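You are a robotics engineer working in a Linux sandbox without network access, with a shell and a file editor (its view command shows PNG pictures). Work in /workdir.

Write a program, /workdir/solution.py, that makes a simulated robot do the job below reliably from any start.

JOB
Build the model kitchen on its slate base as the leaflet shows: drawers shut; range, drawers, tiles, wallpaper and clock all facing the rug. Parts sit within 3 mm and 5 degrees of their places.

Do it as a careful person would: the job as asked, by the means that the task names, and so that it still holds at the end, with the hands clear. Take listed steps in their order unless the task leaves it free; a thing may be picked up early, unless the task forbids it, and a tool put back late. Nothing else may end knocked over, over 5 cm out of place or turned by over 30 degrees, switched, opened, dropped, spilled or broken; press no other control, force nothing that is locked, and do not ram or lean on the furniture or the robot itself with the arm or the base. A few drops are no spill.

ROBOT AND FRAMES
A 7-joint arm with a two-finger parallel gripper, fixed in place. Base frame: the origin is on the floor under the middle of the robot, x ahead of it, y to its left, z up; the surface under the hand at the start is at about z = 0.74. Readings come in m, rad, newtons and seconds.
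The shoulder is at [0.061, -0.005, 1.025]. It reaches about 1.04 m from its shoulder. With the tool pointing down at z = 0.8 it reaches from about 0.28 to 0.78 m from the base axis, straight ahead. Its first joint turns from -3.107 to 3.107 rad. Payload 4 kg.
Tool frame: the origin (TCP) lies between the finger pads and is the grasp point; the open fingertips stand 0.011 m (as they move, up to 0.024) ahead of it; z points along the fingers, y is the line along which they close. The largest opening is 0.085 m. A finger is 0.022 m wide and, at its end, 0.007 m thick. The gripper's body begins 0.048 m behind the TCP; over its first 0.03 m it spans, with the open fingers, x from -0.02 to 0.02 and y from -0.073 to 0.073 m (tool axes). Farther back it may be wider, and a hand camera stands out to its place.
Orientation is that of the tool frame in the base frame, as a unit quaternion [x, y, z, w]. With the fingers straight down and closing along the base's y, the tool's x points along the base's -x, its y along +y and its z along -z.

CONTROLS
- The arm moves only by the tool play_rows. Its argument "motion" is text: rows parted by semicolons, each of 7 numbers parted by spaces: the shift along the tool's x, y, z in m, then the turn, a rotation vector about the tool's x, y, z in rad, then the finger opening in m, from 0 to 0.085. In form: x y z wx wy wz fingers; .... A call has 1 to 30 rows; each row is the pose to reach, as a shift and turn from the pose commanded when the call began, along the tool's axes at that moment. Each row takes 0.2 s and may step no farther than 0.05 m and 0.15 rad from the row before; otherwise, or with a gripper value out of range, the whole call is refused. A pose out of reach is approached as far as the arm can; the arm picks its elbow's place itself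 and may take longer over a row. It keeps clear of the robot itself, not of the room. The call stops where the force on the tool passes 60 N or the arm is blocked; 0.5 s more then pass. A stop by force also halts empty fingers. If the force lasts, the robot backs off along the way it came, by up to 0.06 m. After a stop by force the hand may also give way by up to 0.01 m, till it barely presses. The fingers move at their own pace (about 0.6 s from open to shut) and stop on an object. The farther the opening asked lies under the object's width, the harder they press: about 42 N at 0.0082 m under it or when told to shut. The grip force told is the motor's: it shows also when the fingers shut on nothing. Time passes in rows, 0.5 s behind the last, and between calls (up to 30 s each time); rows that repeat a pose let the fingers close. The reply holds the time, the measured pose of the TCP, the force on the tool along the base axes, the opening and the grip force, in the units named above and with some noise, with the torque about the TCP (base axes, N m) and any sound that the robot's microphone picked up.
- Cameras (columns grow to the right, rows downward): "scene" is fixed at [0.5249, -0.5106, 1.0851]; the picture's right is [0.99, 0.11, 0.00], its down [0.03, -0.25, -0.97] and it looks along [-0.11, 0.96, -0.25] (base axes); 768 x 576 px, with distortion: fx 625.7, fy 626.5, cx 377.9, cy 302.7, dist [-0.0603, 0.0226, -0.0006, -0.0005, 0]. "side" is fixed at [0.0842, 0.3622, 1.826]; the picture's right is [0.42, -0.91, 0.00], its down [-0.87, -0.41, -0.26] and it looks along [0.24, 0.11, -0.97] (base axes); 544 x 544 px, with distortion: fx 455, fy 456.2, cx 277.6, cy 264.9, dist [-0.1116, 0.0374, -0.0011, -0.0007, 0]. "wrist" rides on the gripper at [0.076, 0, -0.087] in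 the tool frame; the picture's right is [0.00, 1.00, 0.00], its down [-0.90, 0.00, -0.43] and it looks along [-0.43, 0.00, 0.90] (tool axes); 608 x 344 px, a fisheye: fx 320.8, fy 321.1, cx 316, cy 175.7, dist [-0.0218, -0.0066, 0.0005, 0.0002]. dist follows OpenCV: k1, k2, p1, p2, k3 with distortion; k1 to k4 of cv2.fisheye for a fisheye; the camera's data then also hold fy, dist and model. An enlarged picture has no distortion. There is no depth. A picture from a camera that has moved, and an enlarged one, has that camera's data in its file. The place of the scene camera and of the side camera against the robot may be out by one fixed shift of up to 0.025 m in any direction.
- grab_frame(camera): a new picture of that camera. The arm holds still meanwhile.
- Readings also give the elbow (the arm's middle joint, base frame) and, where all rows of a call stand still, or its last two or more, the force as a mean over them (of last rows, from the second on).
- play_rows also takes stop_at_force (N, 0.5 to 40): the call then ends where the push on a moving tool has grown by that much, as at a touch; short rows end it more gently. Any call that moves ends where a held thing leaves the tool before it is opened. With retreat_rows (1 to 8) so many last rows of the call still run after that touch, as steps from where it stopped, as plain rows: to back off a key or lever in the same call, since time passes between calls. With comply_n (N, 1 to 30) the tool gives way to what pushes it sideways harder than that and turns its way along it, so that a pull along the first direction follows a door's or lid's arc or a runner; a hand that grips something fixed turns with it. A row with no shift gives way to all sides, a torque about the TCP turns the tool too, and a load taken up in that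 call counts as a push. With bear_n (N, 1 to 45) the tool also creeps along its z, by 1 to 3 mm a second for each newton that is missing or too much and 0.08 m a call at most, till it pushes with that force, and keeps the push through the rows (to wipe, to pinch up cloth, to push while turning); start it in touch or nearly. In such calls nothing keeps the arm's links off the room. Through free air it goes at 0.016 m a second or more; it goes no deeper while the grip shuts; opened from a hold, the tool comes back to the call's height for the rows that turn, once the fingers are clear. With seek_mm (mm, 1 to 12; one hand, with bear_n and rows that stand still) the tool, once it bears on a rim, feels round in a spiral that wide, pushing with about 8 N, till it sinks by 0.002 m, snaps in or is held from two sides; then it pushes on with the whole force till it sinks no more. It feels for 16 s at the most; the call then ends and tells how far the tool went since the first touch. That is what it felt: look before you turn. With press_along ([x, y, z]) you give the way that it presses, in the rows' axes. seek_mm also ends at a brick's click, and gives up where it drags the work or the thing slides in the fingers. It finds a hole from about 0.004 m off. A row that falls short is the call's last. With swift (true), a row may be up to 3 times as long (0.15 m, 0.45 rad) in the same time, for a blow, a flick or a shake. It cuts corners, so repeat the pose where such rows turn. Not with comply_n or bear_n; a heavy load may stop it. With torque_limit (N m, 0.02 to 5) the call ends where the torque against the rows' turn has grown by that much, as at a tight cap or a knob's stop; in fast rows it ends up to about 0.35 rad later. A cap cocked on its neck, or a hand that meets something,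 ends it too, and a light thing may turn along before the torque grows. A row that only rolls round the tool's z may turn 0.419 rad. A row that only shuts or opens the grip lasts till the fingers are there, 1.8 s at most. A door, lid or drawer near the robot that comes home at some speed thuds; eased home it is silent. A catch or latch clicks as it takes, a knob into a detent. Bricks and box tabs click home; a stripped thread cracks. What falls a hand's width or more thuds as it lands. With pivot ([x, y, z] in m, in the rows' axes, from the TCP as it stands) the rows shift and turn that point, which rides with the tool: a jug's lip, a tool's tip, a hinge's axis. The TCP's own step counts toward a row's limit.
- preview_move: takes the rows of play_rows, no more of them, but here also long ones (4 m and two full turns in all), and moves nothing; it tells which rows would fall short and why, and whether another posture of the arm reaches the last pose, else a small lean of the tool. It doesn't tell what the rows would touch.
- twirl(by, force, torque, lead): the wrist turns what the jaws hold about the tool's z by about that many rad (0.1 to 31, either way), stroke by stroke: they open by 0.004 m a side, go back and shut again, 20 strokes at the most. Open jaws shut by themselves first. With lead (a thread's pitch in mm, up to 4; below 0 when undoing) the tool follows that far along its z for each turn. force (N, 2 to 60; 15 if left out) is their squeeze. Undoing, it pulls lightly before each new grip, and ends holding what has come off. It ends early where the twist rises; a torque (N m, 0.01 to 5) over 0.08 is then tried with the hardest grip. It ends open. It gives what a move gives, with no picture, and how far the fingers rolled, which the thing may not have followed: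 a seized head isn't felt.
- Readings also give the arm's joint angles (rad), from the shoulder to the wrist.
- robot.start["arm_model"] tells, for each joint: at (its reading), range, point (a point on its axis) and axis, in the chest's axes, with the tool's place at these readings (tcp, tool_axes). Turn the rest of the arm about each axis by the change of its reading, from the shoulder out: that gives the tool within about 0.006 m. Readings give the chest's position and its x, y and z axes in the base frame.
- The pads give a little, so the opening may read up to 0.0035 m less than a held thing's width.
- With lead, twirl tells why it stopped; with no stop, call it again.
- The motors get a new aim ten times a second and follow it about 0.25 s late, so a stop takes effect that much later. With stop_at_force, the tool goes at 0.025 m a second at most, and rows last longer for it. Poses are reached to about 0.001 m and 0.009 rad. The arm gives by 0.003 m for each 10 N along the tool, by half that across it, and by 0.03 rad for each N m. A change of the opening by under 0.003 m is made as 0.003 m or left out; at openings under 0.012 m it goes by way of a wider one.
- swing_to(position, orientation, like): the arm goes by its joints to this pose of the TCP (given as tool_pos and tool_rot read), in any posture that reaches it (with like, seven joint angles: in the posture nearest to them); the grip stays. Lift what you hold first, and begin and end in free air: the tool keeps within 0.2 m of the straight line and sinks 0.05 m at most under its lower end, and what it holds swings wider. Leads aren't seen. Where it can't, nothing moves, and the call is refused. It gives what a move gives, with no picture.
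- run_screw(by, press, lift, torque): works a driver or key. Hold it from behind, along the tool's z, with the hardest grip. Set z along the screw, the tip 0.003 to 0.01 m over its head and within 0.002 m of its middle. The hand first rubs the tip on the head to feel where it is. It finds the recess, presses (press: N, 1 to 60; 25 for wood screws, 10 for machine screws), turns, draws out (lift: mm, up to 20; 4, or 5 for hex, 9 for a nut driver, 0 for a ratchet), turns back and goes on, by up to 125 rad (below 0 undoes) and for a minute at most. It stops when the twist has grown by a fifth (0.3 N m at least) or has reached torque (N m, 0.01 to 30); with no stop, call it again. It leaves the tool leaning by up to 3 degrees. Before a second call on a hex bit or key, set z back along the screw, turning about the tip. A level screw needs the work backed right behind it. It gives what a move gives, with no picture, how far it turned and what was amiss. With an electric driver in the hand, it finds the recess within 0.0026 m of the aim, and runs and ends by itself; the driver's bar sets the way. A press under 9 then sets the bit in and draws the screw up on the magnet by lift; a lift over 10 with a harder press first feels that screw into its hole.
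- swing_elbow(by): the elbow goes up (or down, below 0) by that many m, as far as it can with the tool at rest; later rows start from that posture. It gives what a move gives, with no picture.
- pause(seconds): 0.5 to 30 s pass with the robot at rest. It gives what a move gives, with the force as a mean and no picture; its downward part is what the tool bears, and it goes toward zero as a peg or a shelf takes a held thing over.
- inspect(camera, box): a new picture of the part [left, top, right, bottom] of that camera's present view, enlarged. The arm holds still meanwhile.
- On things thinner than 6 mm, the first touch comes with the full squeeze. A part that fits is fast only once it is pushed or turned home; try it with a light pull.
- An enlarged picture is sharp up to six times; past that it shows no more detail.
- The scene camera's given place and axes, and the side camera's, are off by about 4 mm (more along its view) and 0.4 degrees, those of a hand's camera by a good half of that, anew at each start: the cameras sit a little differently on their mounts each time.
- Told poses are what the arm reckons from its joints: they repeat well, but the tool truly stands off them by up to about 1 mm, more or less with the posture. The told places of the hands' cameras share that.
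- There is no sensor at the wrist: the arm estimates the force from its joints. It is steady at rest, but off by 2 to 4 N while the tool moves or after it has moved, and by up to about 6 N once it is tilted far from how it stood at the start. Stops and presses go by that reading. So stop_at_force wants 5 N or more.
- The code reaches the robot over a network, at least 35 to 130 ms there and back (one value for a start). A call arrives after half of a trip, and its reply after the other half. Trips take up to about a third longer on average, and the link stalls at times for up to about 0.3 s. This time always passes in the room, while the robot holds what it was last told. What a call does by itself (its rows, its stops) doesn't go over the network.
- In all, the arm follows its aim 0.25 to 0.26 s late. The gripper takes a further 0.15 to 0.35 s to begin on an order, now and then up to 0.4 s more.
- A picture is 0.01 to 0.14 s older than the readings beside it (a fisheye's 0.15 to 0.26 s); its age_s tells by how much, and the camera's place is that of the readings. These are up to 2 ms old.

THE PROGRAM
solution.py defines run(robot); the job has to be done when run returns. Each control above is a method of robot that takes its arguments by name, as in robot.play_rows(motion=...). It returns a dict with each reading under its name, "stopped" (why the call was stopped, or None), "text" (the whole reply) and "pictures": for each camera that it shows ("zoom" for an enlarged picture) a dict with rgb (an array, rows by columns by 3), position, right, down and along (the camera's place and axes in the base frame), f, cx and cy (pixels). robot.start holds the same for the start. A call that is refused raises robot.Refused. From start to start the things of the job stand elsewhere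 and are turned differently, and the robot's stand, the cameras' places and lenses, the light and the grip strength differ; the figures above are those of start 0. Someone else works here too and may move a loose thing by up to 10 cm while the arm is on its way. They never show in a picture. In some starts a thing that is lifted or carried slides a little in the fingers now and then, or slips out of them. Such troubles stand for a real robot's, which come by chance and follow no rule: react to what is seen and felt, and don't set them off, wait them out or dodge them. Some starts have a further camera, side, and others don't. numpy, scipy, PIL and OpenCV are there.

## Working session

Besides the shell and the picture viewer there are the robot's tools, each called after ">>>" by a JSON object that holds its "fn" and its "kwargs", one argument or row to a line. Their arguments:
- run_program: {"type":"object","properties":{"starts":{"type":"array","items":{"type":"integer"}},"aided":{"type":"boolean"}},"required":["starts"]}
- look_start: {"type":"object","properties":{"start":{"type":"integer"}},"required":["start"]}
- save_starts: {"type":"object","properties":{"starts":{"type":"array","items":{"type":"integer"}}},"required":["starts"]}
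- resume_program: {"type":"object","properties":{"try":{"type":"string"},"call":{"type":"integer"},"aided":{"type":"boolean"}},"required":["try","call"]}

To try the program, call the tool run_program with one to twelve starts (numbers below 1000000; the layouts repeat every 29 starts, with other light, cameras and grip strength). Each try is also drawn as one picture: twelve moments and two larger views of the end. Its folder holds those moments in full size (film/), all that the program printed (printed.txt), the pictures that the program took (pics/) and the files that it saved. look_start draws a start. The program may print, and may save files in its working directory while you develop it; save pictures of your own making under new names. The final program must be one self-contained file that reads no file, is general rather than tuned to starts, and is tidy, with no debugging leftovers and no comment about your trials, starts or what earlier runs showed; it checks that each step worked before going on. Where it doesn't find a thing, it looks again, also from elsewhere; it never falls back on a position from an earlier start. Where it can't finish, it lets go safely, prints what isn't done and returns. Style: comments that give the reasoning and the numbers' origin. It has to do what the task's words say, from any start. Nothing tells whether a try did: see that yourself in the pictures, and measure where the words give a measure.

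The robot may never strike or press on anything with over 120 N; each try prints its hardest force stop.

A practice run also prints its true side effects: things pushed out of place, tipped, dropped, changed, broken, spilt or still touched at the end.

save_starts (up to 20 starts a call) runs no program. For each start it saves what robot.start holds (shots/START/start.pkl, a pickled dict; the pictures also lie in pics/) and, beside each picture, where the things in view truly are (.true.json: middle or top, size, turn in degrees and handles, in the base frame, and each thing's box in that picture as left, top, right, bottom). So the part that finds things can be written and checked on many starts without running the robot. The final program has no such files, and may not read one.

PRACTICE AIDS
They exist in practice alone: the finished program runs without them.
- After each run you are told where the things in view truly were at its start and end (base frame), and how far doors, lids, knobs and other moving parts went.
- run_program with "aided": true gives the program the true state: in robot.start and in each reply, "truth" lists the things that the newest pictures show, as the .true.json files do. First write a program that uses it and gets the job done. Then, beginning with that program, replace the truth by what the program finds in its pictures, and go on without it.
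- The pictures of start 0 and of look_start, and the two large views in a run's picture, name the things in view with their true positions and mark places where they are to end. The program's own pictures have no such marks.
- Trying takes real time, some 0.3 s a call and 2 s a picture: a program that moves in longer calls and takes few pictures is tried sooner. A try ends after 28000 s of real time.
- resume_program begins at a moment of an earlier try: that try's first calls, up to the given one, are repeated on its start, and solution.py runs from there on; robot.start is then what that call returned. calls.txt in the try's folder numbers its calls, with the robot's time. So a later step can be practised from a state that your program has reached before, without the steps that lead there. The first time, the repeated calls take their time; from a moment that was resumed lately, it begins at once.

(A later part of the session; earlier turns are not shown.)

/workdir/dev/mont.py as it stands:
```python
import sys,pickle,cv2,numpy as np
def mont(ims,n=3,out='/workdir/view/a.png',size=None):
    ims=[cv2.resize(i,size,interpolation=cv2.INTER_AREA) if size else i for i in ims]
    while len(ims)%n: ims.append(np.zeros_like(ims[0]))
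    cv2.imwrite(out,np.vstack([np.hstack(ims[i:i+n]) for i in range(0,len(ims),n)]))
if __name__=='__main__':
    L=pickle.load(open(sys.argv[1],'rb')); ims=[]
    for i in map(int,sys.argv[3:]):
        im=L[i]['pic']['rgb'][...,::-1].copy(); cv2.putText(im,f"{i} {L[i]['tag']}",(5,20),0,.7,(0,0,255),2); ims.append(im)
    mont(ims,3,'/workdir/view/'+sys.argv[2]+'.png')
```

View /workdir/view/b.png

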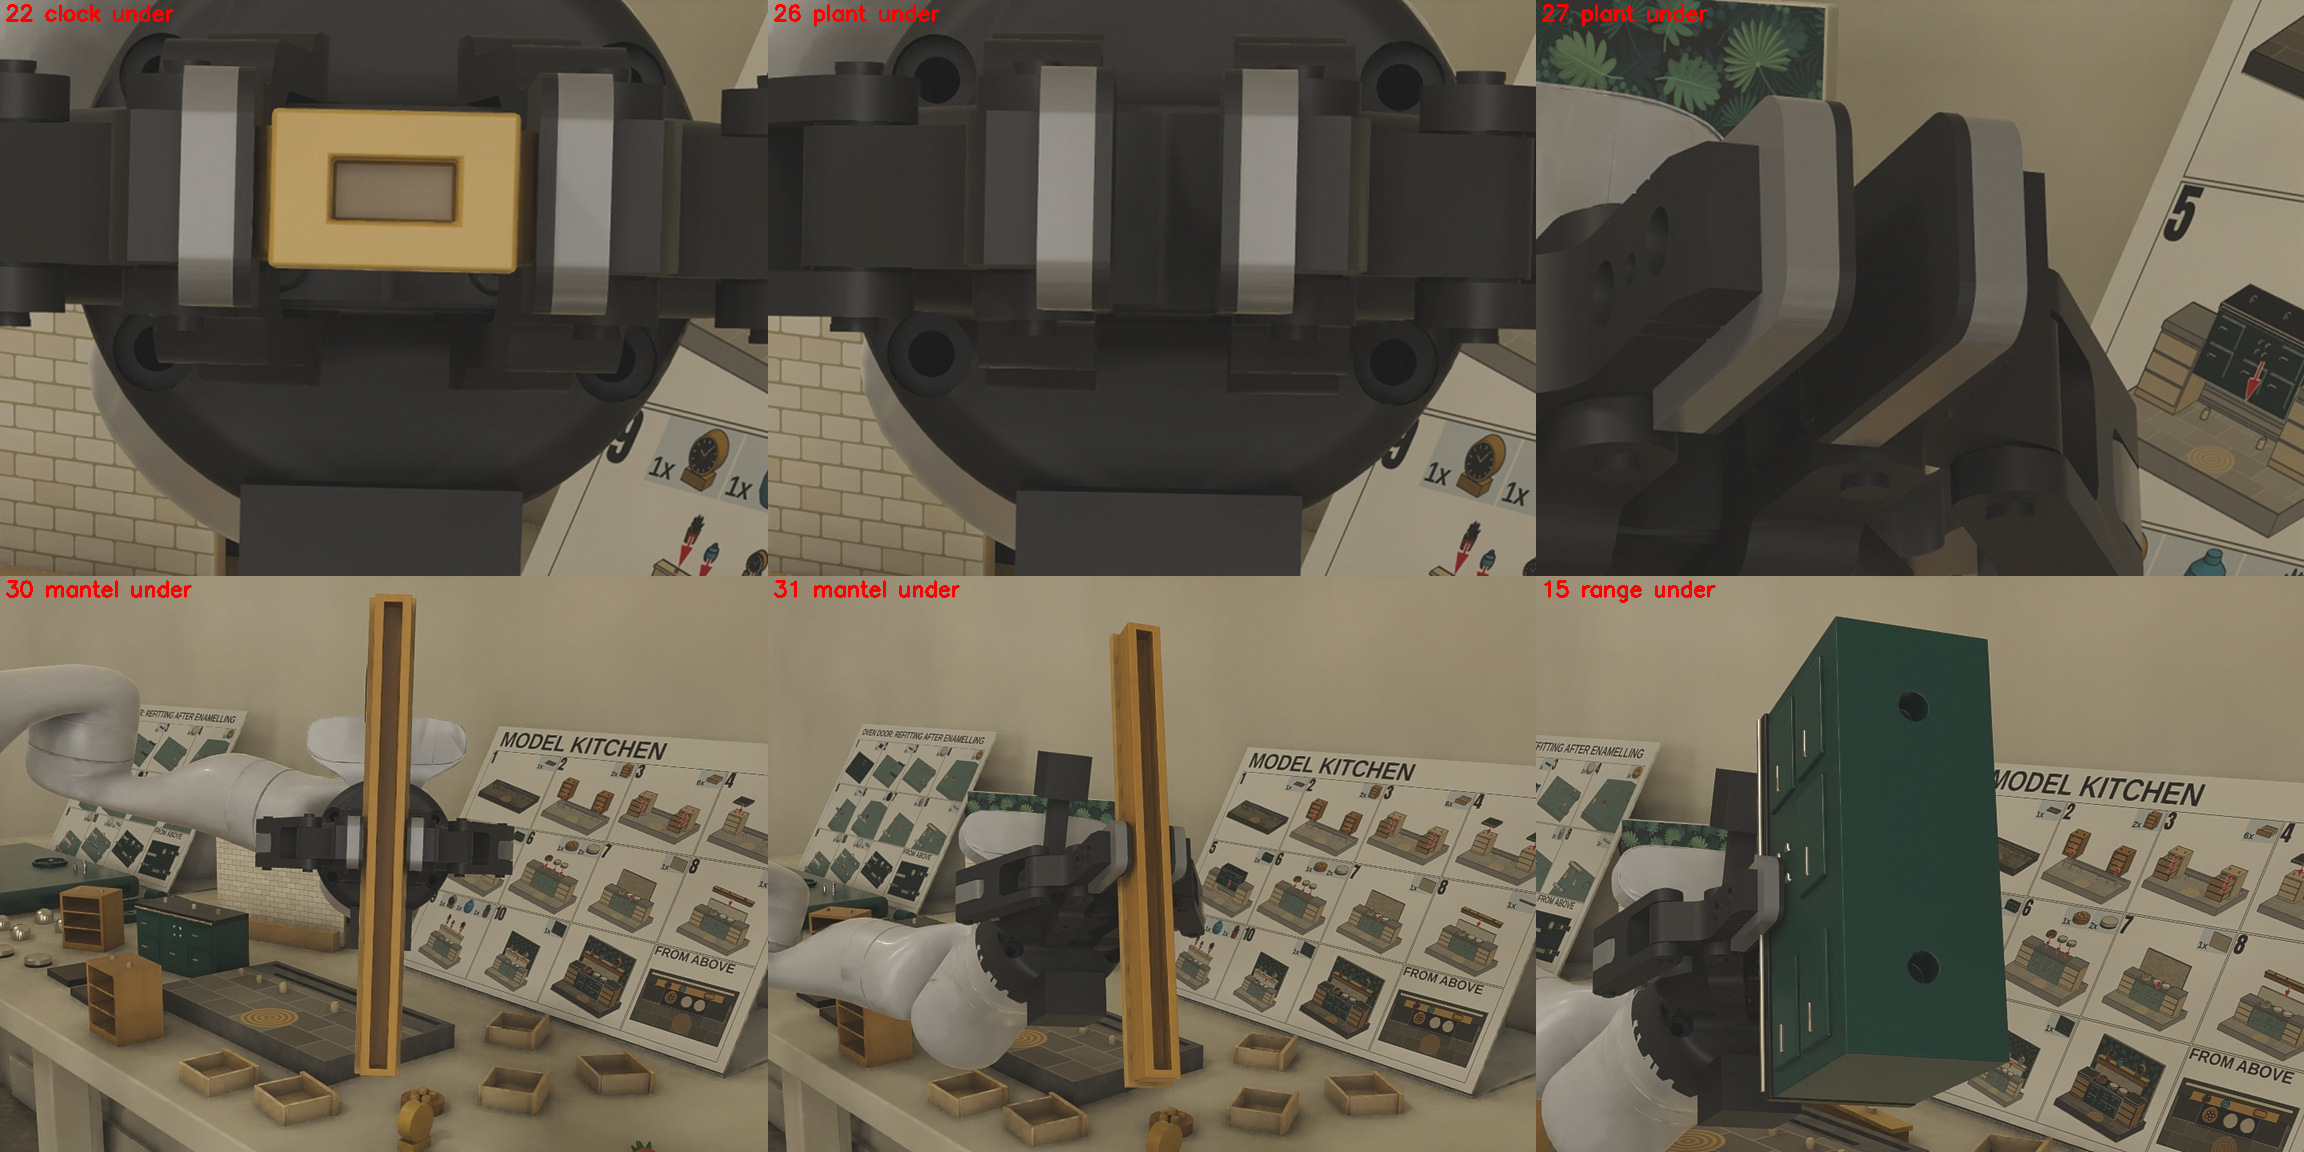

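```bash
cd /workdir && ls -la . src dev runs && cat src/a_geom.py src/c_view.py
```

```text
.:
total 44
drwxr-xr-x  9 agent agent 4096 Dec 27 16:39 .
drwxr-xr-x 22 root  root  4096 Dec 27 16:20 ..
drwxr-xr-x  3 agent agent 4096 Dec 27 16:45 dev
drwxr-xr-x  2 agent agent 4096 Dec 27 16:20 pics
drwxr-xr-x 11 agent agent 4096 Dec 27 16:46 runs
drwxr-xr-x 31 agent agent 4096 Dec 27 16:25 shots
-rw-r--r--  1 agent agent 3334 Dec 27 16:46 solution.py
drwxr-xr-x  2 agent agent 4096 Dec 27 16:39 src
drwxr-xr-x  3 agent agent 4096 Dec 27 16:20 start0
drwxr-xr-x  2 agent agent 4096 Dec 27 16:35 view

dev:
total 60
drwxr-xr-x 3 agent agent 4096 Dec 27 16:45 .
drwxr-xr-x 9 agent agent 4096 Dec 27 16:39 ..
-rw-r--r-- 1 agent agent  793 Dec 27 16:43 MS.pkl
drwxr-xr-x 2 agent agent 4096 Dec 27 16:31 __pycache__
-rw-r--r-- 1 agent agent 5821 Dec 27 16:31 base.py
-rw-r--r-- 1 agent agent  562 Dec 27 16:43 g1.py
-rw-r--r-- 1 agent agent 2685 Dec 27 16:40 m1.py
-rw-r--r-- 1 agent agent 1329 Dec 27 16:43 m2.py
-rw-r--r-- 1 agent agent 2998 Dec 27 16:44 m3.py
-rw-r--r-- 1 agent agent 1362 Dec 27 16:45 m4.py
-rw-r--r-- 1 agent agent 4172 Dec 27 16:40 meas.py
-rw-r--r-- 1 agent agent  604 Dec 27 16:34 mont.py
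-rw-r--r-- 1 agent agent  968 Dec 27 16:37 rect.py

runs:
total 44
drwxr-xr-x 11 agent agent 4096 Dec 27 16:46 .
drwxr-xr-x  9 agent agent 4096 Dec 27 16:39 ..
drwxr-xr-x  4 agent agent 4096 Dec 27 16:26 003_start0
drwxr-xr-x  4 agent agent 4096 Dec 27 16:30 004_start0
drwxr-xr-x  4 agent agent 4096 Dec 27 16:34 005_start0
drwxr-xr-x  4 agent agent 4096 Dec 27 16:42 006_start0
drwxr-xr-x  4 agent agent 4096 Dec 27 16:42 006_start29
drwxr-xr-x  4 agent agent 4096 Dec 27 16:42 006_start58
drwxr-xr-x  4 agent agent 4096 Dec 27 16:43 007_start0
drwxr-xr-x  4 agent agent 4096 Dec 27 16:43 007_start29
drwxr-xr-x  4 agent agent 4096 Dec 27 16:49 008_start0

src:
total 24
drwxr-xr-x 2 agent agent 4096 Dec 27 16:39 .
drwxr-xr-x 9 agent agent 4096 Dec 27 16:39 ..
-rw-r--r-- 1 agent agent 5055 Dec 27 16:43 a_geom.py
-rw-r--r-- 1 agent agent 8171 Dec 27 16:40 c_view.py
import itertools

import cv2
import numpy as np
from scipy.spatial import ConvexHull, cKDTree
from scipy.spatial.transform import Rotation

MM = 0.001
DEG = np.pi / 180
EX, EY, EZ = np.eye(3)


# ---------------------------------------------------------------- poses (4 x 4 matrices)

def unit(v):
    return v / np.maximum(np.linalg.norm(v, axis=-1, keepdims=True), 1e-12)


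def turn(w):
    return cv2.Rodrigues(np.asarray(w, float))[0]


def turn_of(R):
    return Rotation.from_matrix(R[:3, :3]).as_rotvec()


def pose(p=(0, 0, 0), R=None):
    T = np.eye(4)
    T[:3, 3] = p
    if R is not None:
        T[:3, :3] = R
    return T


def flat(x, y, z, yaw=0.0):
    return pose((x, y, z), turn(EZ * yaw))


def spin(w):
    return pose(R=turn(w))


def inv(T):
    return pose(-T[:3, 3] @ T[:3, :3], T[:3, :3].T)


def apply(T, X):
    return np.asarray(X) @ T[:3, :3].T + T[:3, 3]


def moved(T, d):
    return pose(T[:3, 3] + d, T[:3, :3])


def yaw_of(T):
    return np.arctan2(T[1, 0], T[0, 0])


def wrap(a):
    return (a + np.pi) % (2 * np.pi) - np.pi


def between(A, B, s):
    return pose(A[:3, 3] + s * (B[:3, 3] - A[:3, 3]), A[:3, :3] @ turn(s * turn_of(inv(A) @ B)))


def apart(A, B):
    """Distance and angle between two poses."""
    return np.linalg.norm(A[:3, 3] - B[:3, 3]), np.linalg.norm(turn_of(inv(A) @ B))


# ---------------------------------------------------------------- shapes (given in mm)

def box(x0, x1, y0, y1, z0, z1):
    return np.array(list(itertools.product((x0, x1), (y0, y1), (z0, z1))), float)


def lathe(profile, x=0.0, y=0.0, sides=36):
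    """Corners of a convex round body with the given (radius, height) profile."""
    a = np.arange(sides) * 2 * np.pi / sides
    return np.vstack([np.c_[x + r * np.cos(a), y + r * np.sin(a), np.full(sides, z)] for r, z in profile])


class Shape:
    """A rigid thing as a union of convex solids, with points spaced along all its edges.

    `paint` lists strokes (from, to, normal) of patterns on a face; each is brighter on its left.
    """

    def __init__(self, solids, paint=(), step=2.0):
        self.corners = np.vstack(solids) * MM
        self.planes, edges = [], []
        for number, corners in enumerate(solids):
            hull = ConvexHull(corners * MM)
            self.planes.append(np.unique(hull.equations.round(7), axis=0))
            for i, (tri, others) in enumerate(zip(hull.simplices, hull.neighbors)):
                for k, j in enumerate(others):
                    n1, n2 = hull.equations[i, :3], hull.equations[j, :3]
                    if i < j and n1 @ n2 < 0.9999:
                        edges.append((*np.delete(hull.points[tri], k, 0), n1, n2, np.zeros(3), number))
        for a, b, n in paint:
            a, b, n = np.array(a) * MM, np.array(b) * MM, np.array(n, float)
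            edges.append((a, b, n, n, unit(np.cross(n, b - a)), -1))
        rows, owner = [], []
        for a, b, n1, n2, bright, number in edges:
            count = int(np.ceil(np.linalg.norm(b - a) / (step * MM) - 0.01))
            for s in (np.arange(count) + 0.5) / count:
                rows.append([a + s * (b - a), (b - a) / count, n1, n2, bright])
                owner.append(number)
        p, span, n1, n2, bright = np.array(rows).transpose(1, 0, 2)
        # An edge that lies flush against another solid of the same thing does not show.
        e = 0.05 * MM
        out1, out2 = unit(n1 - n2 * np.sum(n1 * n2, 1)[:, None]), unit(n2 - n1 * np.sum(n1 * n2, 1)[:, None])
        keep = np.ones(len(p), bool)
        for number, h in enumerate(self.planes):
            for probe in (p + e * (out1 - n2), p + e * (out2 - n1)):
                keep &= ((probe @ h[:, :3].T + h[:, 3]).max(1) > 0) | np.isin(owner, (number, -1))
        self.p, self.span, self.n1, self.n2, self.bright = p[keep], span[keep], n1[keep], n2[keep], bright[keep]
        self.crease = (np.sum(self.n1 * self.n2, 1) < np.cos(40 * DEG)) | self.bright.any(1)
        self.lo, self.hi = self.corners.min(0), self.corners.max(0)
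        self.middle, self.radius = (self.lo + self.hi) / 2, np.linalg.norm(self.hi - self.lo) / 2

    def distance(self, X):
        """Lower bound of the distance from the points to the shape; negative inside."""
        return np.min([(X @ h[:, :3].T + h[:, 3]).max(1) for h in self.planes], 0)

    def hides(self, X, eye, grow=-0.04 * MM):
        """Which of the points have this shape between them and the eye."""
        hidden = np.zeros(len(X), bool)
        sight = unit(X - eye)
        near = np.flatnonzero(np.linalg.norm(np.cross(sight, self.middle - eye), axis=1) < self.radius + abs(grow))
        for h in self.planes if len(near) else ():
            at_point = X[near] @ h[:, :3].T + h[:, 3] - grow
            rate = h[:, :3] @ eye + h[:, 3] - grow - at_point
            s = -at_point / np.where(np.abs(rate) < 1e-12, 1e-12, rate)
            enter = np.where(rate < 0, s, 0).max(1).clip(0)
            leave = np.where(rate >= 0, s, 1).min(1)
            hidden[near[enter < leave]] = True
        return hidden


# ---------------------------------------------------------------- pictures and model fits

class View:
    """An enlarged (hence undistorted) picture of the wrist camera."""

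    def __init__(self, picture, mount, tool, blockers):
        self.told = pose(picture["position"], np.array([picture[k] for k in ("right", "down", "along")]).T)
        self.told[:3, :3] = turn(turn_of(self.told))
        self.mount, self.tool, self.blockers = mount, tool, blockers
        self.f, self.centre = picture["f"], np.array([picture["cx"], picture["cy"]])
        self.rgb = picture["rgb"]
        self.size = np.array(self.rgb.shape[1::-1])
        # Logarithms make an edge's strength independent of the light; the two colour
        # differences count double as shadows hardly show in them.
        r, g, b = cv2.split(np.log(cv2.GaussianBlur(self.rgb.astype(np.float32), (0, 0), 0.7) + 12))
        self.tones = cv2.merge([(r + g + b) / 3, 1.5 * (r - g), 1.0 * (g - b)])
        self.fields = {}

    @property
    def camera(self):
        return self.told @ self.mount

    @property
    def eye(self):
        return self.camera[:3, 3]

    def project(self, X):
        Y = apply(inv(self.camera), X)
        return self.f * Y[..., :2] / np.maximum(Y[..., 2:], 1e-3) + self.centre

    def rays(self, u):
        u = np.atleast_2d(u)
        return np.c_[(u - self.centre) / self.f, np.ones(len(u))] @ self.camera[:3, :3].T

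    def sample(self, image, u):
        u = u.astype(np.float32).reshape(len(u), -1, 2)
        return cv2.remap(image, u, None, cv2.INTER_LINEAR, borderMode=cv2.BORDER_REPLICATE)

    def field(self, blur):
        """Edge directions of the picture, smoothed over about `blur` pixels."""
        blur = 2.0 ** np.clip(np.round(np.log2(blur)), 0, 3)
        if blur not in self.fields:
            self.fields[blur] = edge_field(self.tones, blur)
        return self.fields[blur]

    def shows(self, X, others=(), border=4):
        """Which points lie in the picture with none of the other things in front."""
        u = self.project(X)
        ok = ((u > border) & (u < self.size - border)).all(1)
        for shape, T in (*self.blockers, *others):
            back = inv(T)
            ok[ok] = ~shape.hides(apply(back, X[ok]), apply(back, self.eye), 0.3 * MM)
        return ok

    def outline(self, shape, T, others=()):
        """Indices of the shape's edge points that should show as edges."""
        eye = apply(inv(T), self.eye)
        sight = unit(eye - shape.p)
        a, b = np.sum(shape.n1 * sight, 1), np.sum(shape.n2 * sight, 1)
        i = np.flatnonzero(((a > 0) != (b > 0)) | (shape.crease & (a > 0.03) & (b > 0.03)))
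        i = i[self.shows(apply(T, shape.p[i]), others)]
        return i[~shape.hides(shape.p[i], eye)]

    def match(self, shape, T, reach, others=()):
        """Searches the picture within `reach` (m) across each model edge.

        Returns per edge point: its index, its place, the direction in which a shift of it shows,
        the offset (m) of the picture's edge along that, a weight, and its length in the picture (m).
        """
        i = self.outline(shape, T, others)
        if not len(i):
            return i, np.zeros((0, 3)), np.zeros((0, 3)), np.zeros(0), np.zeros(0), np.zeros(0)
        X, span = apply(T, shape.p[i]), shape.span[i] @ T[:3, :3].T
        normal = np.cross(span, unit(X - self.eye))
        length, normal = np.linalg.norm(normal, axis=1), unit(normal)
        u = self.project(X)
        along = self.project(X + span / 2) - self.project(X - span / 2)
        across = unit(along[:, ::-1] * [1, -1])
        scale = np.sum((self.project(X + MM * normal) - u) * across, 1) / MM
        across, scale = across * np.sign(scale)[:, None], np.maximum(np.abs(scale), 1)
        n = int(np.clip(reach * np.median(scale), 2, 60)) + 2
        steps = np.arange(-n - 0.5, n + 1)
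        line = u[:, None] + steps[:, None] * across[:, None]
        slope = np.diff(sum(self.sample(self.tones, line + s * along[:, None]) for s in (-0.4, -0.2, 0, 0.2, 0.4)) / 5, axis=1)
        strength = np.linalg.norm(slope, axis=2)
        side = np.sign(np.sum((shape.bright[i] @ T[:3, :3].T) * normal, 1))
        strength[side[:, None] * slope[..., 0] < 0] *= 0.1
        mid, offsets = strength[:, 1:-1], np.arange(-n + 1, n)
        peaks = (mid >= strength[:, :-2]) & (mid > strength[:, 2:])
        clarity = mid ** 2 / (mid ** 2 + EDGE_CONTRAST ** 2)
        k = np.argmax(peaks * clarity * mid ** 0.3 * np.exp(-(offsets / n) ** 2), 1)
        rows = np.arange(len(i))
        left, top, right = (strength[rows, k + d] for d in range(3))
        shift = offsets[k] + 0.5 * (left - right) / np.minimum(left - 2 * top + right, -1e-9)
        found = peaks[rows, k]
        return i, X, normal, np.where(found, shift, n) / scale, found * clarity[rows, k] ** 2, length


EDGE_CONTRAST = 0.015  # step in log tone per pixel at which an edge stands out from the grain


def tukey(residual, limit):
    return np.clip(1 - (residual / limit) ** 2, 0, 1) ** 2


def edge_field(tones, blur):
    """Cosine and sine of twice the angle of the edge normal, fading to 0 where nothing stands out.

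    Doubling the angle makes it the same for dark-on-light and light-on-dark.
    """
    smooth = cv2.GaussianBlur(tones, (0, 0), blur / 2)
    gx, gy = (cv2.Sobel(smooth, -1, *d, scale=1 / 8) for d in ((1, 0), (0, 1)))
    xx, yy, xy = (cv2.transform(v, np.ones((1, 3))) for v in (gx * gx, gy * gy, gx * gy))
    energy = xx + yy + (EDGE_CONTRAST / np.sqrt(blur)) ** 2
    return cv2.GaussianBlur(cv2.merge([(xx - yy) / energy, 2 * xy / energy]), (0, 0), blur * 0.6)


def spaced(half, step):
    n = int(np.ceil(half / step))
    return np.linspace(-half, half, 2 * n + 1)


def search(shape, poses, shifts, views, step, others=()):
    """Score of every pose under every shift, by how well the model's edges lie on the pictures'."""
    scores = np.zeros((len(poses), len(shifts)))
    for k, T in enumerate(poses):
        total = 0
        for view in views:
            i = view.outline(shape, T, others)
            i = i[::1 + len(i) // 160]
            if len(i) < 3:
                continue
            X, span = apply(T, shape.p[i]), shape.span[i] @ T[:3, :3].T
            along = view.project(X + span / 2) - view.project(X - span / 2)
            length, (dx, dy) = np.linalg.norm(along, axis=1), unit(along).T
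            field = view.field(0.8 * step * view.f / np.linalg.norm(T[:3, 3] - view.eye))
            seen = view.sample(field, view.project(X[:, None] + shifts))
            scores[k] += (length * (dy * dy - dx * dx)) @ seen[..., 0] - (length * 2 * dx * dy) @ seen[..., 1]
            total += length.sum()
        scores[k] /= max(total, 1e-9)
    return scores


def refine(shape, T, views, reaches, slack, others=()):
    """Fits the pose to the pictures' edges, searching within each of `reaches` (m) in turn.

    `slack` gives how far the pose may be expected to lie from T: three shifts and three turns in
    T's own axes, 0 for those that are known. Returns the pose and the share of the model's edges
    that were found on it.
    """
    start, slack = T, np.maximum(slack, 1e-7)
    share = 0.0
    for reach in reaches:
        found = [view.match(shape, T, reach, others) for view in views]
        X, normal, offset, weight, length = (np.concatenate([f[k] for f in found]) for k in range(1, 6))
        if len(X) < 6:
            return T, 0.0
        J = np.c_[normal @ T[:3, :3], np.cross(X - T[:3, 3], normal) @ T[:3, :3]]
        gone = np.r_[apply(inv(start), T[:3, 3]), turn_of(inv(start) @ T)]
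        x = np.zeros(6)
        for limit in np.linspace(1.3, 0.6, 5) * reach:
            # Every 10 mm of edge counts as one measurement that is good to a quarter of the reach.
            w = weight * tukey(offset - J @ x, limit) * length / (10 * MM) / (reach / 4) ** 2
            x = np.linalg.solve(J.T @ (J * w[:, None]) + np.diag(slack ** -2), J.T @ (w * offset) - gone / slack ** 2)
        T = T @ pose(x[:3], turn(x[3:]))
        share = np.sum(length * np.sqrt(weight) * tukey(offset - J @ x, reach)) / length.sum()
    return T, share
```

```bash
cd /workdir && cat dev/base.py dev/meas.py && cat solution.py
```

```text
import numpy as np, cv2, pickle, os, sys
from scipy.spatial.transform import Rotation as Rot

def unit(v):
    v=np.asarray(v,float); return v/np.linalg.norm(v)
def rotvec(w): return cv2.Rodrigues(np.asarray(w,float))[0]
def pose(R=None,p=(0,0,0)):
    T=np.eye(4)
    if R is not None: T[:3,:3]=R
    T[:3,3]=p
    return T
def inv(T): return pose(T[:3,:3].T,-T[:3,:3].T@T[:3,3])
def rz(a): return rotvec([0,0,a])
def logR(R): return Rot.from_matrix(R).as_rotvec()

class Kin:
    def __init__(s,start):
        m=start['arm_model']
        C=pose(np.array(start['chest axes']).T,start['chest position'])
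        s.q0=np.array(m['at']); s.lim=np.array(m['range'])
        s.pt=np.array(m['point'])@C[:3,:3].T+C[:3,3]
        s.ax=np.array([unit(a) for a in m['axis']])@C[:3,:3].T
        s.T0=C@pose(Rot.from_matrix(np.array(m['tool_axes']).T).as_matrix(),m['tcp'])
    def fk(s,q):
        T=np.eye(4); P=[];A=[]
        for i in range(7):
            P.append(T[:3,:3]@s.pt[i]+T[:3,3]); A.append(T[:3,:3]@s.ax[i])
            R=rotvec(s.ax[i]*(q[i]-s.q0[i]))
            T=T@pose(R,s.pt[i]-R@s.pt[i])
        return T@s.T0,np.array(P),np.array(A)
    def ik(s,T,q):
        q=np.array(q,float)
        for it in range(100):
            F,P,A=s.fk(q)
            e=np.r_[T[:3,3]-F[:3,3],0.3*logR(T[:3,:3]@F[:3,:3].T)]
            if np.linalg.norm(e)<1e-4 and it>15: return q
            J=np.vstack([np.cross(A,F[:3,3]-P).T,0.3*A.T])
            Ji=J.T@np.linalg.inv(J@J.T+1e-4*np.eye(6))
            d=Ji@e
            if it<15:
                z=np.zeros(7); z[2]=-0.5*q[2]
                d+=z-Ji@J@z
            q=np.clip(q+d*min(1,0.4/max(1e-9,abs(d).max())),s.lim[:,0],s.lim[:,1])
        return None
    def solve(s,T):
        w=T[:3,3]-0.31*T[:3,2]
        az=np.arctan2(w[1],w[0]-0.06)
        for q7 in (0,2,-2):
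            q=s.ik(T,[az*s.ax[0][2],0.6,0,1.3,0,1.2,q7])
            if q is not None: return q
        return None

CAM=pose(np.array([[0,1,0],[-0.9028,0,-0.4299],[-0.4299,0,0.9028]]).T,[0.076,0,-0.087])
def toolpose(r): return pose(Rot.from_quat(r['tool_rot']).as_matrix(),r['tool_pos'])

def campose(p): return pose(np.array([p['right'],p['down'],p['along']]).T,p['position'])
def fish(p,Xc):
    r=np.hypot(Xc[...,0],Xc[...,1]); th=np.arctan2(r,Xc[...,2]); k=p['dist']
    d=th*(1+k[0]*th**2+k[1]*th**4+k[2]*th**6+k[3]*th**8)/np.maximum(r,1e-9)
    return np.stack([p['f']*d*Xc[...,0]+p['cx'],p['fy']*d*Xc[...,1]+p['cy']],-1)
class Bot:
    def __init__(s,robot):
        s.r=robot; s.k=Kin(robot.start); s.last=robot.start; s.wp=robot.start['pictures']['wrist']; s.log=[]
    @property
    def T(s): return toolpose(s.last)
    def swing(s,T):
        q=s.k.solve(T)
        if q is None: print('no ik'); return False
        try: s.last=s.r.swing_to(position=T[:3,3].tolist(),orientation=Rot.from_matrix(T[:3,:3]).as_quat().tolist(),like=q.tolist())
        except s.r.Refused as e: print('refused',e); return False
        return True
    def go(s,T,grip=0.085,step=0.03,turn=0.12,**kw):
        D=inv(s.T)@T; w=logR(D[:3,:3]); n=int(max(1,np.ceil(np.linalg.norm(D[:3,3])/step),np.ceil(np.linalg.norm(w)/turn)))
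        rows=[' '.join('%.5f'%v for v in [*(D[:3,3]*i/n),*(w*i/n),grip]) for i in range(1,n+1)]
        s.last=s.r.play_rows(motion=';'.join(rows),**kw); return s.last
    def look(s,X,half,tag=''):
        C=s.T@CAM; Xc=C[:3,:3].T@(np.array(X)-C[:3,3]); u=fish(s.wp,Xc); h=320*half/np.linalg.norm(Xc)
        w=h*608/344
        box=[max(0,u[0]-w),max(0,u[1]-h),min(608,u[0]+w),min(344,u[1]+h)]
        r=s.r.inspect(camera='wrist',box=[int(round(b)) for b in box])
        s.log.append(dict(tag=tag,pic=r['pictures']['zoom'],T=s.T,last={k:v for k,v in s.last.items() if k!='pictures'}))
        return r
def viewpose(X,dist,az,el,off=0.0):
    """camera at dist from X, in direction az/el; X appears `off` rad above the picture's middle"""
    d=-np.array([np.cos(el)*np.cos(az),np.cos(el)*np.sin(az),np.sin(el)])
    right=np.array([-np.sin(az),np.cos(az),0]); down=np.cross(d,right)
    C=pose(np.array([right,down,d]).T@rotvec([-off,0,0]),np.array(X)-dist*d)
    return C@inv(CAM)

SH=np.array([0.06,0,1.0247]); L1,L2,L3=0.4208,0.3143,0.3095
LIM=np.array([[-3.05,3.05],[-2.19,2.19],[-3.05,3.05],[0.035,2.53],[-3.05,3.05],[-2.04,2.04],[-3.05,3.05]])
def ry(a): return rotvec([0,a,0])
def ik(T,sw):
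    w=T[:3,3]-L3*T[:3,2]-SH; d=np.linalg.norm(w)
    c=(d*d-L1*L1-L2*L2)/(2*L1*L2)
    if abs(c)>1: return None
    q4=np.arccos(c); u=w/d
    up=unit(np.array([0,0,1])-u[2]*u); up=rotvec(u*sw)@up
    a=np.arctan2(L2*np.sin(q4),L1+L2*c)
    z=np.cos(a)*u+np.sin(a)*up; x=np.sin(a)*u-np.cos(a)*up
    R3=np.array([x,np.cross(z,x),z]).T
    q1=np.arctan2(z[1],z[0]); q2=np.arccos(z[2])
    az=np.arctan2(w[1],w[0])
    if np.cos(q1-az)<0: q1=(q1+2*np.pi)%(2*np.pi)-np.pi; q2=-q2
    M=(rz(q1)@ry(q2)).T@R3; q3=-np.arctan2(M[1,0],M[0,0])
    W=(R3@ry(q4)).T@T[:3,:3]@np.diag([-1,-1,1])
    q6=np.arccos(np.clip(W[2,2],-1,1)); q5=-np.arctan2(W[1,2],W[0,2])
    if abs(q5)>2.2: q6=-q6; q5=(q5+2*np.pi)%(2*np.pi)-np.pi
    M=(rz(-q5)@ry(q6)).T@W; q7=-np.arctan2(M[1,0],M[0,0])
    return np.array([q1,q2,q3,q4,q5,q6,q7])
def solve(T):
    for sw in (0,.15,-.15,.3,-.3,.5,-.5,.8,-.8):
        q=ik(T,sw)
        if q is not None and (q>LIM[:,0]+.05).all() and (q<LIM[:,1]-.05).all(): return q
Kin.solve=lambda s,T: solve(T)
def ray(p,u):
    u=np.array(u,float).reshape(-1,1,2); K=np.array([[p['f'],0,p['cx']],[0,p.get('fy',p['f']),p['cy']],[0,0,1]])
    if p.get('model')=='fisheye': x=cv2.fisheye.undistortPoints(u,K,np.array(p['dist']))
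    else: x=cv2.undistortPoints(u,K,np.array(p.get('dist',np.zeros(5))))
    return np.c_[x.reshape(-1,2),np.ones(len(x))]@campose(p)[:3,:3].T
def onplane(p,u,z):
    d=ray(p,u); return p['position']+d*((z-p['position'][2])/d[:,2])[:,None]
import sys,pickle
exec(open('/workdir/src/a_geom.py').read()); exec(open('/workdir/src/c_view.py').read())
sys.path.insert(0,'/workdir/dev')
from mont import mont
np.set_printoptions(precision=2,suppress=True,linewidth=160)
FING=Shape([box(-13,13,40,60,-40,13),box(-13,13,-60,-40,-40,13),box(-22,22,-75,75,-100,-25)])
def load(f,M):
    return [View(l['pic'],M,l['T'],[(FING,l['T'])]) for l in pickle.load(open(f,'rb'))]
def draw(v,items,crop=True,size=608,m=20):
    us=np.vstack([v.project(apply(T,s.corners)) for s,T in items])
    lo=us.min(0)-m; hi=us.max(0)+m
    if not crop: lo=np.zeros(2); hi=v.size*1.
    lo=np.maximum(lo,0); hi=np.minimum(hi,v.size)
    k=size/max(max(hi-lo),10)
    im=cv2.warpAffine(v.rgb[...,::-1],np.array([[k,0,-k*lo[0]],[0,k,-k*lo[1]]]),(size,size),flags=cv2.INTER_CUBIC)
    im=(255*(im/255.)**0.75).astype(np.uint8).copy()
    for s,T in items:
        i=v.outline(s,T)
        for u in (v.project(apply(T,s.p[i]))-lo)*k: cv2.circle(im,(int(u[0]*16),int(u[1]*16)),14,(0,0,255),-1,cv2.LINE_AA,4)
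    return im
def fitall(items,M,reaches,free_mount=False,percam=0,verbose=True):
    """items: dicts with build(params)->Shape, par{}, free[], T, views, dof"""
    for reach in reaches:
        cols=0
        for it in items: it['c']=cols; cols+=len(it['dof'])+len(it['free'])
        mc=cols; cols+=6*free_mount
        vs=list({id(v):v for it in items for v in it['views']}.values()); vc={id(v):cols+3*k for k,v in enumerate(vs)}
        if percam: cols+=3*len(vs)
        JJ=[];rr=[];ww=[]
        for it in items:
            s=it['shape']=it['build'](**it['par']); T=it['T']; tree=None; dP=[]
            for k in it['free']:
                s2=it['build'](**{**it['par'],k:it['par'][k]+0.01})
                j=cKDTree(np.c_[s2.p,unit(s2.span)**2*.001,(s2.n1+s2.n2)*.001]).query(np.c_[s.p,unit(s.span)**2*.001,(s.n1+s.n2)*.001])[1]
                d=(s2.p[j]-s.p)/0.01; e=unit(s.span); d-=e*np.sum(d*e,1)[:,None]; d[np.linalg.norm(d,axis=1)>0.005]=0; dP.append(d)
            for v in it['views']:
                i,X,n,r,w,l=v.match(s,T,reach*MM)
                J=np.zeros((len(i),cols)); c=it['c']
                J[:,c:c+len(it['dof'])]=np.c_[n,np.cross(X-T[:3,3],n)][:,it['dof']]
                for k,d in enumerate(dP): J[:,c+len(it['dof'])+k]=np.sum((d[i]@T[:3,:3].T)*n,1)
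                if free_mount: J[:,mc:mc+6]=-np.c_[n@v.camera[:3,:3],np.cross(X-v.eye,n)@v.camera[:3,:3]]
                if percam: J[:,vc[id(v)]:vc[id(v)]+3]=-n
                JJ.append(J);rr.append(r);ww.append(w*l/MM/2)
        J=np.vstack(JJ);r=np.concatenate(rr);w0=np.concatenate(ww); x=np.zeros(cols)
        pri=np.full(cols,1e-9); x0=np.zeros(cols)
        if percam:
            for v in vs: pri[vc[id(v)]:vc[id(v)]+3]=percam; x0[vc[id(v)]:vc[id(v)]+3]=-getattr(v,'off',np.zeros(3))
        for k in range(6):
            w=w0*tukey(r-J@x,reach*MM*(1.3-0.12*k)); x=np.linalg.solve(J.T@(J*w[:,None])+np.diag(pri),J.T@(w*r)+pri*x0)
        for it in items:
            c=it['c']; d=np.zeros(6); d[it['dof']]=x[c:c+len(it['dof'])]
            it['T']=pose(it['T'][:3,3]+d[:3],turn(d[3:])@it['T'][:3,:3])
            for k,nm in enumerate(it['free']): it['par'][nm]+=float(np.clip(x[c+len(it['dof'])+k],-reach,reach))
        if free_mount: M[:]=M@pose(x[mc:mc+3],turn(x[mc+3:mc+6]))
        if percam:
            for v in vs: d=x[vc[id(v)]:vc[id(v)]+3]; v.off=getattr(v,'off',np.zeros(3))+d; v.told[:3,3]+=d
    if verbose:
        print('rms',np.sqrt(np.sum(w*(r-J@x)**2)/w.sum())/MM,'inl',w.sum()/w0.sum(),'mount',M[:3,3]/MM,turn_of(M)/DEG)
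        for it in items: it['shape']=it['build'](**it['par']); print(it['build'].__name__,it['T'][:3,3]/MM,round(yaw_of(it['T'])/DEG,2),{k:round(v,2) for k,v in it['par'].items() if k in it['free']})
def grid(h,s,hz=0):
    g=spaced(h,s); return np.array([(x,y,z) for x in g for y in g for z in (spaced(hz,s) if hz else [0])])
def coarse(shape,T,views,h=0.012,yaws=(0,),step=0.001):
    sh=grid(h,step); ps=[T@spin(EZ*a*DEG) for a in yaws]; sc=search(shape,ps,sh,views,step)
    k,j=np.unravel_index(sc.argmax(),sc.shape); return moved(ps[k],sh[j]),sc.max()
FREE=np.array([.01,.01,.01,.05,.05,.05])
import sys,os
sys.path.insert(0,'/workdir/dev')
from base import *
LOG=open('log.txt','w')
def log(*a): print(*a,file=LOG,flush=True)
def keep(b,r,tag): b.log.append(dict(tag=tag,pic=r['pictures']['zoom'],T=b.T,last={k:v for k,v in b.last.items() if k!='pictures'}))
def look(b,X,half,tag):
    C=b.T@CAM; Xc=C[:3,:3].T@(np.array(X)-C[:3,3]); u=fish(b.wp,Xc); h=min(171,320*half/np.linalg.norm(Xc))
    u=np.clip(u,h,[608-h,344-h])
    keep(b,b.r.inspect(camera='wrist',box=[int(round(v)) for v in (u[0]-h,u[1]-h,u[0]+h,u[1]+h)]),tag)
def scene(b,P,half,tag):
    sc=b.r.start['pictures']['scene']
    Xc=campose(sc)[:3,:3].T@(P-sc['position']); u=sc['f']*Xc[:2]/Xc[2]+[sc['cx'],sc['cy']]; h=sc['f']*half/Xc[2]
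    keep(b,b.r.inspect(camera='scene',box=[int(max(0,v)) for v in (u[0]-h,u[1]-h,u[0]+h,u[1]+h)]),tag)
def tip(g): return 0.0243-(0.0569-np.sqrt(0.05715**2-(g/2-0.005)**2))*0.965
def run(robot):
    b=Bot(robot); np.set_printoptions(precision=2,suppress=True)
    def up(T,z=1.0): H=T.copy(); H[2,3]=z; return H
    def err(T): return np.r_[(b.T[:3,3]-T[:3,3])*1e3,logR(b.T[:3,:3]@T[:3,:3].T)*1e3]
    def do(tag,x,y,yaw,w,ztip,half,ext,tilt=0,test=0):
        R=rz(np.radians(yaw))@np.diag([1,-1,-1])@rotvec([0,-np.radians(tilt),0])
        T=pose(R,np.array([x,y,0.74+ztip])-R[:,2]*tip(w)); g=min(0.085,w+0.02)
        b.go(up(b.T),g)
        if test==2: b.swing(up(T,0.95))
        b.go(up(T,0.92),g); look(b,[x,y,0.75],half*1.3,tag+' pre')
        if test==1:
            H=up(T,0.88)
            for k in range(6): b.go(H,g); log('corr',err(H),b.last['time_s'])
            for k in range(3): b.last=robot.pause(seconds=1); log('pause',err(H))
            for k in range(6): b.last=robot.play_rows(motion=f'0.0002 0 0 0 0 0 {g}'); log('step',err(H))
        b.go(up(T,T[2,3]+0.02),g); b.go(T,g,step=0.01); log(tag,'at',err(T))
        b.last=robot.play_rows(motion=f'0 0 0 0 0 0 {max(0,w-0.009)}'); g2=max(0,w-0.009)
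        log(tag,'grip',b.last['opening'],b.last['grasp_force'],b.last['wrist_force'],err(T))
        b.go(up(T,0.9),g2); look(b,(b.T@[0,0,tip(w)+ztip-ext/2,1])[:3],half*1.3,tag+' held'); b.go(up(T),g2)
        P=np.array([0.5,-0.06,1.0]); z=unit(robot.start['pictures']['scene']['position']-P)
        x_=unit(np.cross(z,[1,0,0])); x_*=np.sign(x_[2]); S=pose(np.array([x_,np.cross(z,x_),z]).T,P)
        b.go(up(pose(rz(0)@np.diag([1,-1,-1]),P)),g2)
        for a in ((0,0),(0.35,0.3)):
            b.go(S@pose(rotvec([0,np.radians(tilt),0])@rotvec([a[0],a[1],0])),g2); b.last=robot.pause(seconds=0.5); scene(b,(b.T@[0,0,tip(w)+ztip,1])[:3],half,tag+' under')
        log(tag,'after',b.last['opening'],b.last['grasp_force'])
        b.go(up(pose(rz(0)@np.diag([1,-1,-1]),P)),g2)
        b.go(up(T),g2); b.go(up(T,T[2,3]+0.01),g2); b.go(T,g2,step=0.005); b.go(T,g); b.go(up(T),g)
    b.swing(pose(rz(0.7)@np.diag([1,-1,-1]),[0.35,0.35,1.0]))
    do('carc',.2404,.398,44.2,.058,.045,.04,.07,test=1)
    do('worktop',.1372,.5702,42.9,.058,.001,.04,.008)
    do('lid',.0736,.6164,60,.031,.001,.025,.01)
    do('range',.2524,.6153,-35.55,.050,.05,.08,.07)
    do('scone',.5169,.254,0,.034,.001,.025,.015)
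    do('clock',.5146,.184,-35.5,.028,.012,.025,.03)
    do('plant',.6594,.2432,20,.019,.006,.025,.03)
    do('mantel',.4655,.5406,-53.5,.020,.002,.115,.013)
    pickle.dump(b.log,open('log.pkl','wb'))
```

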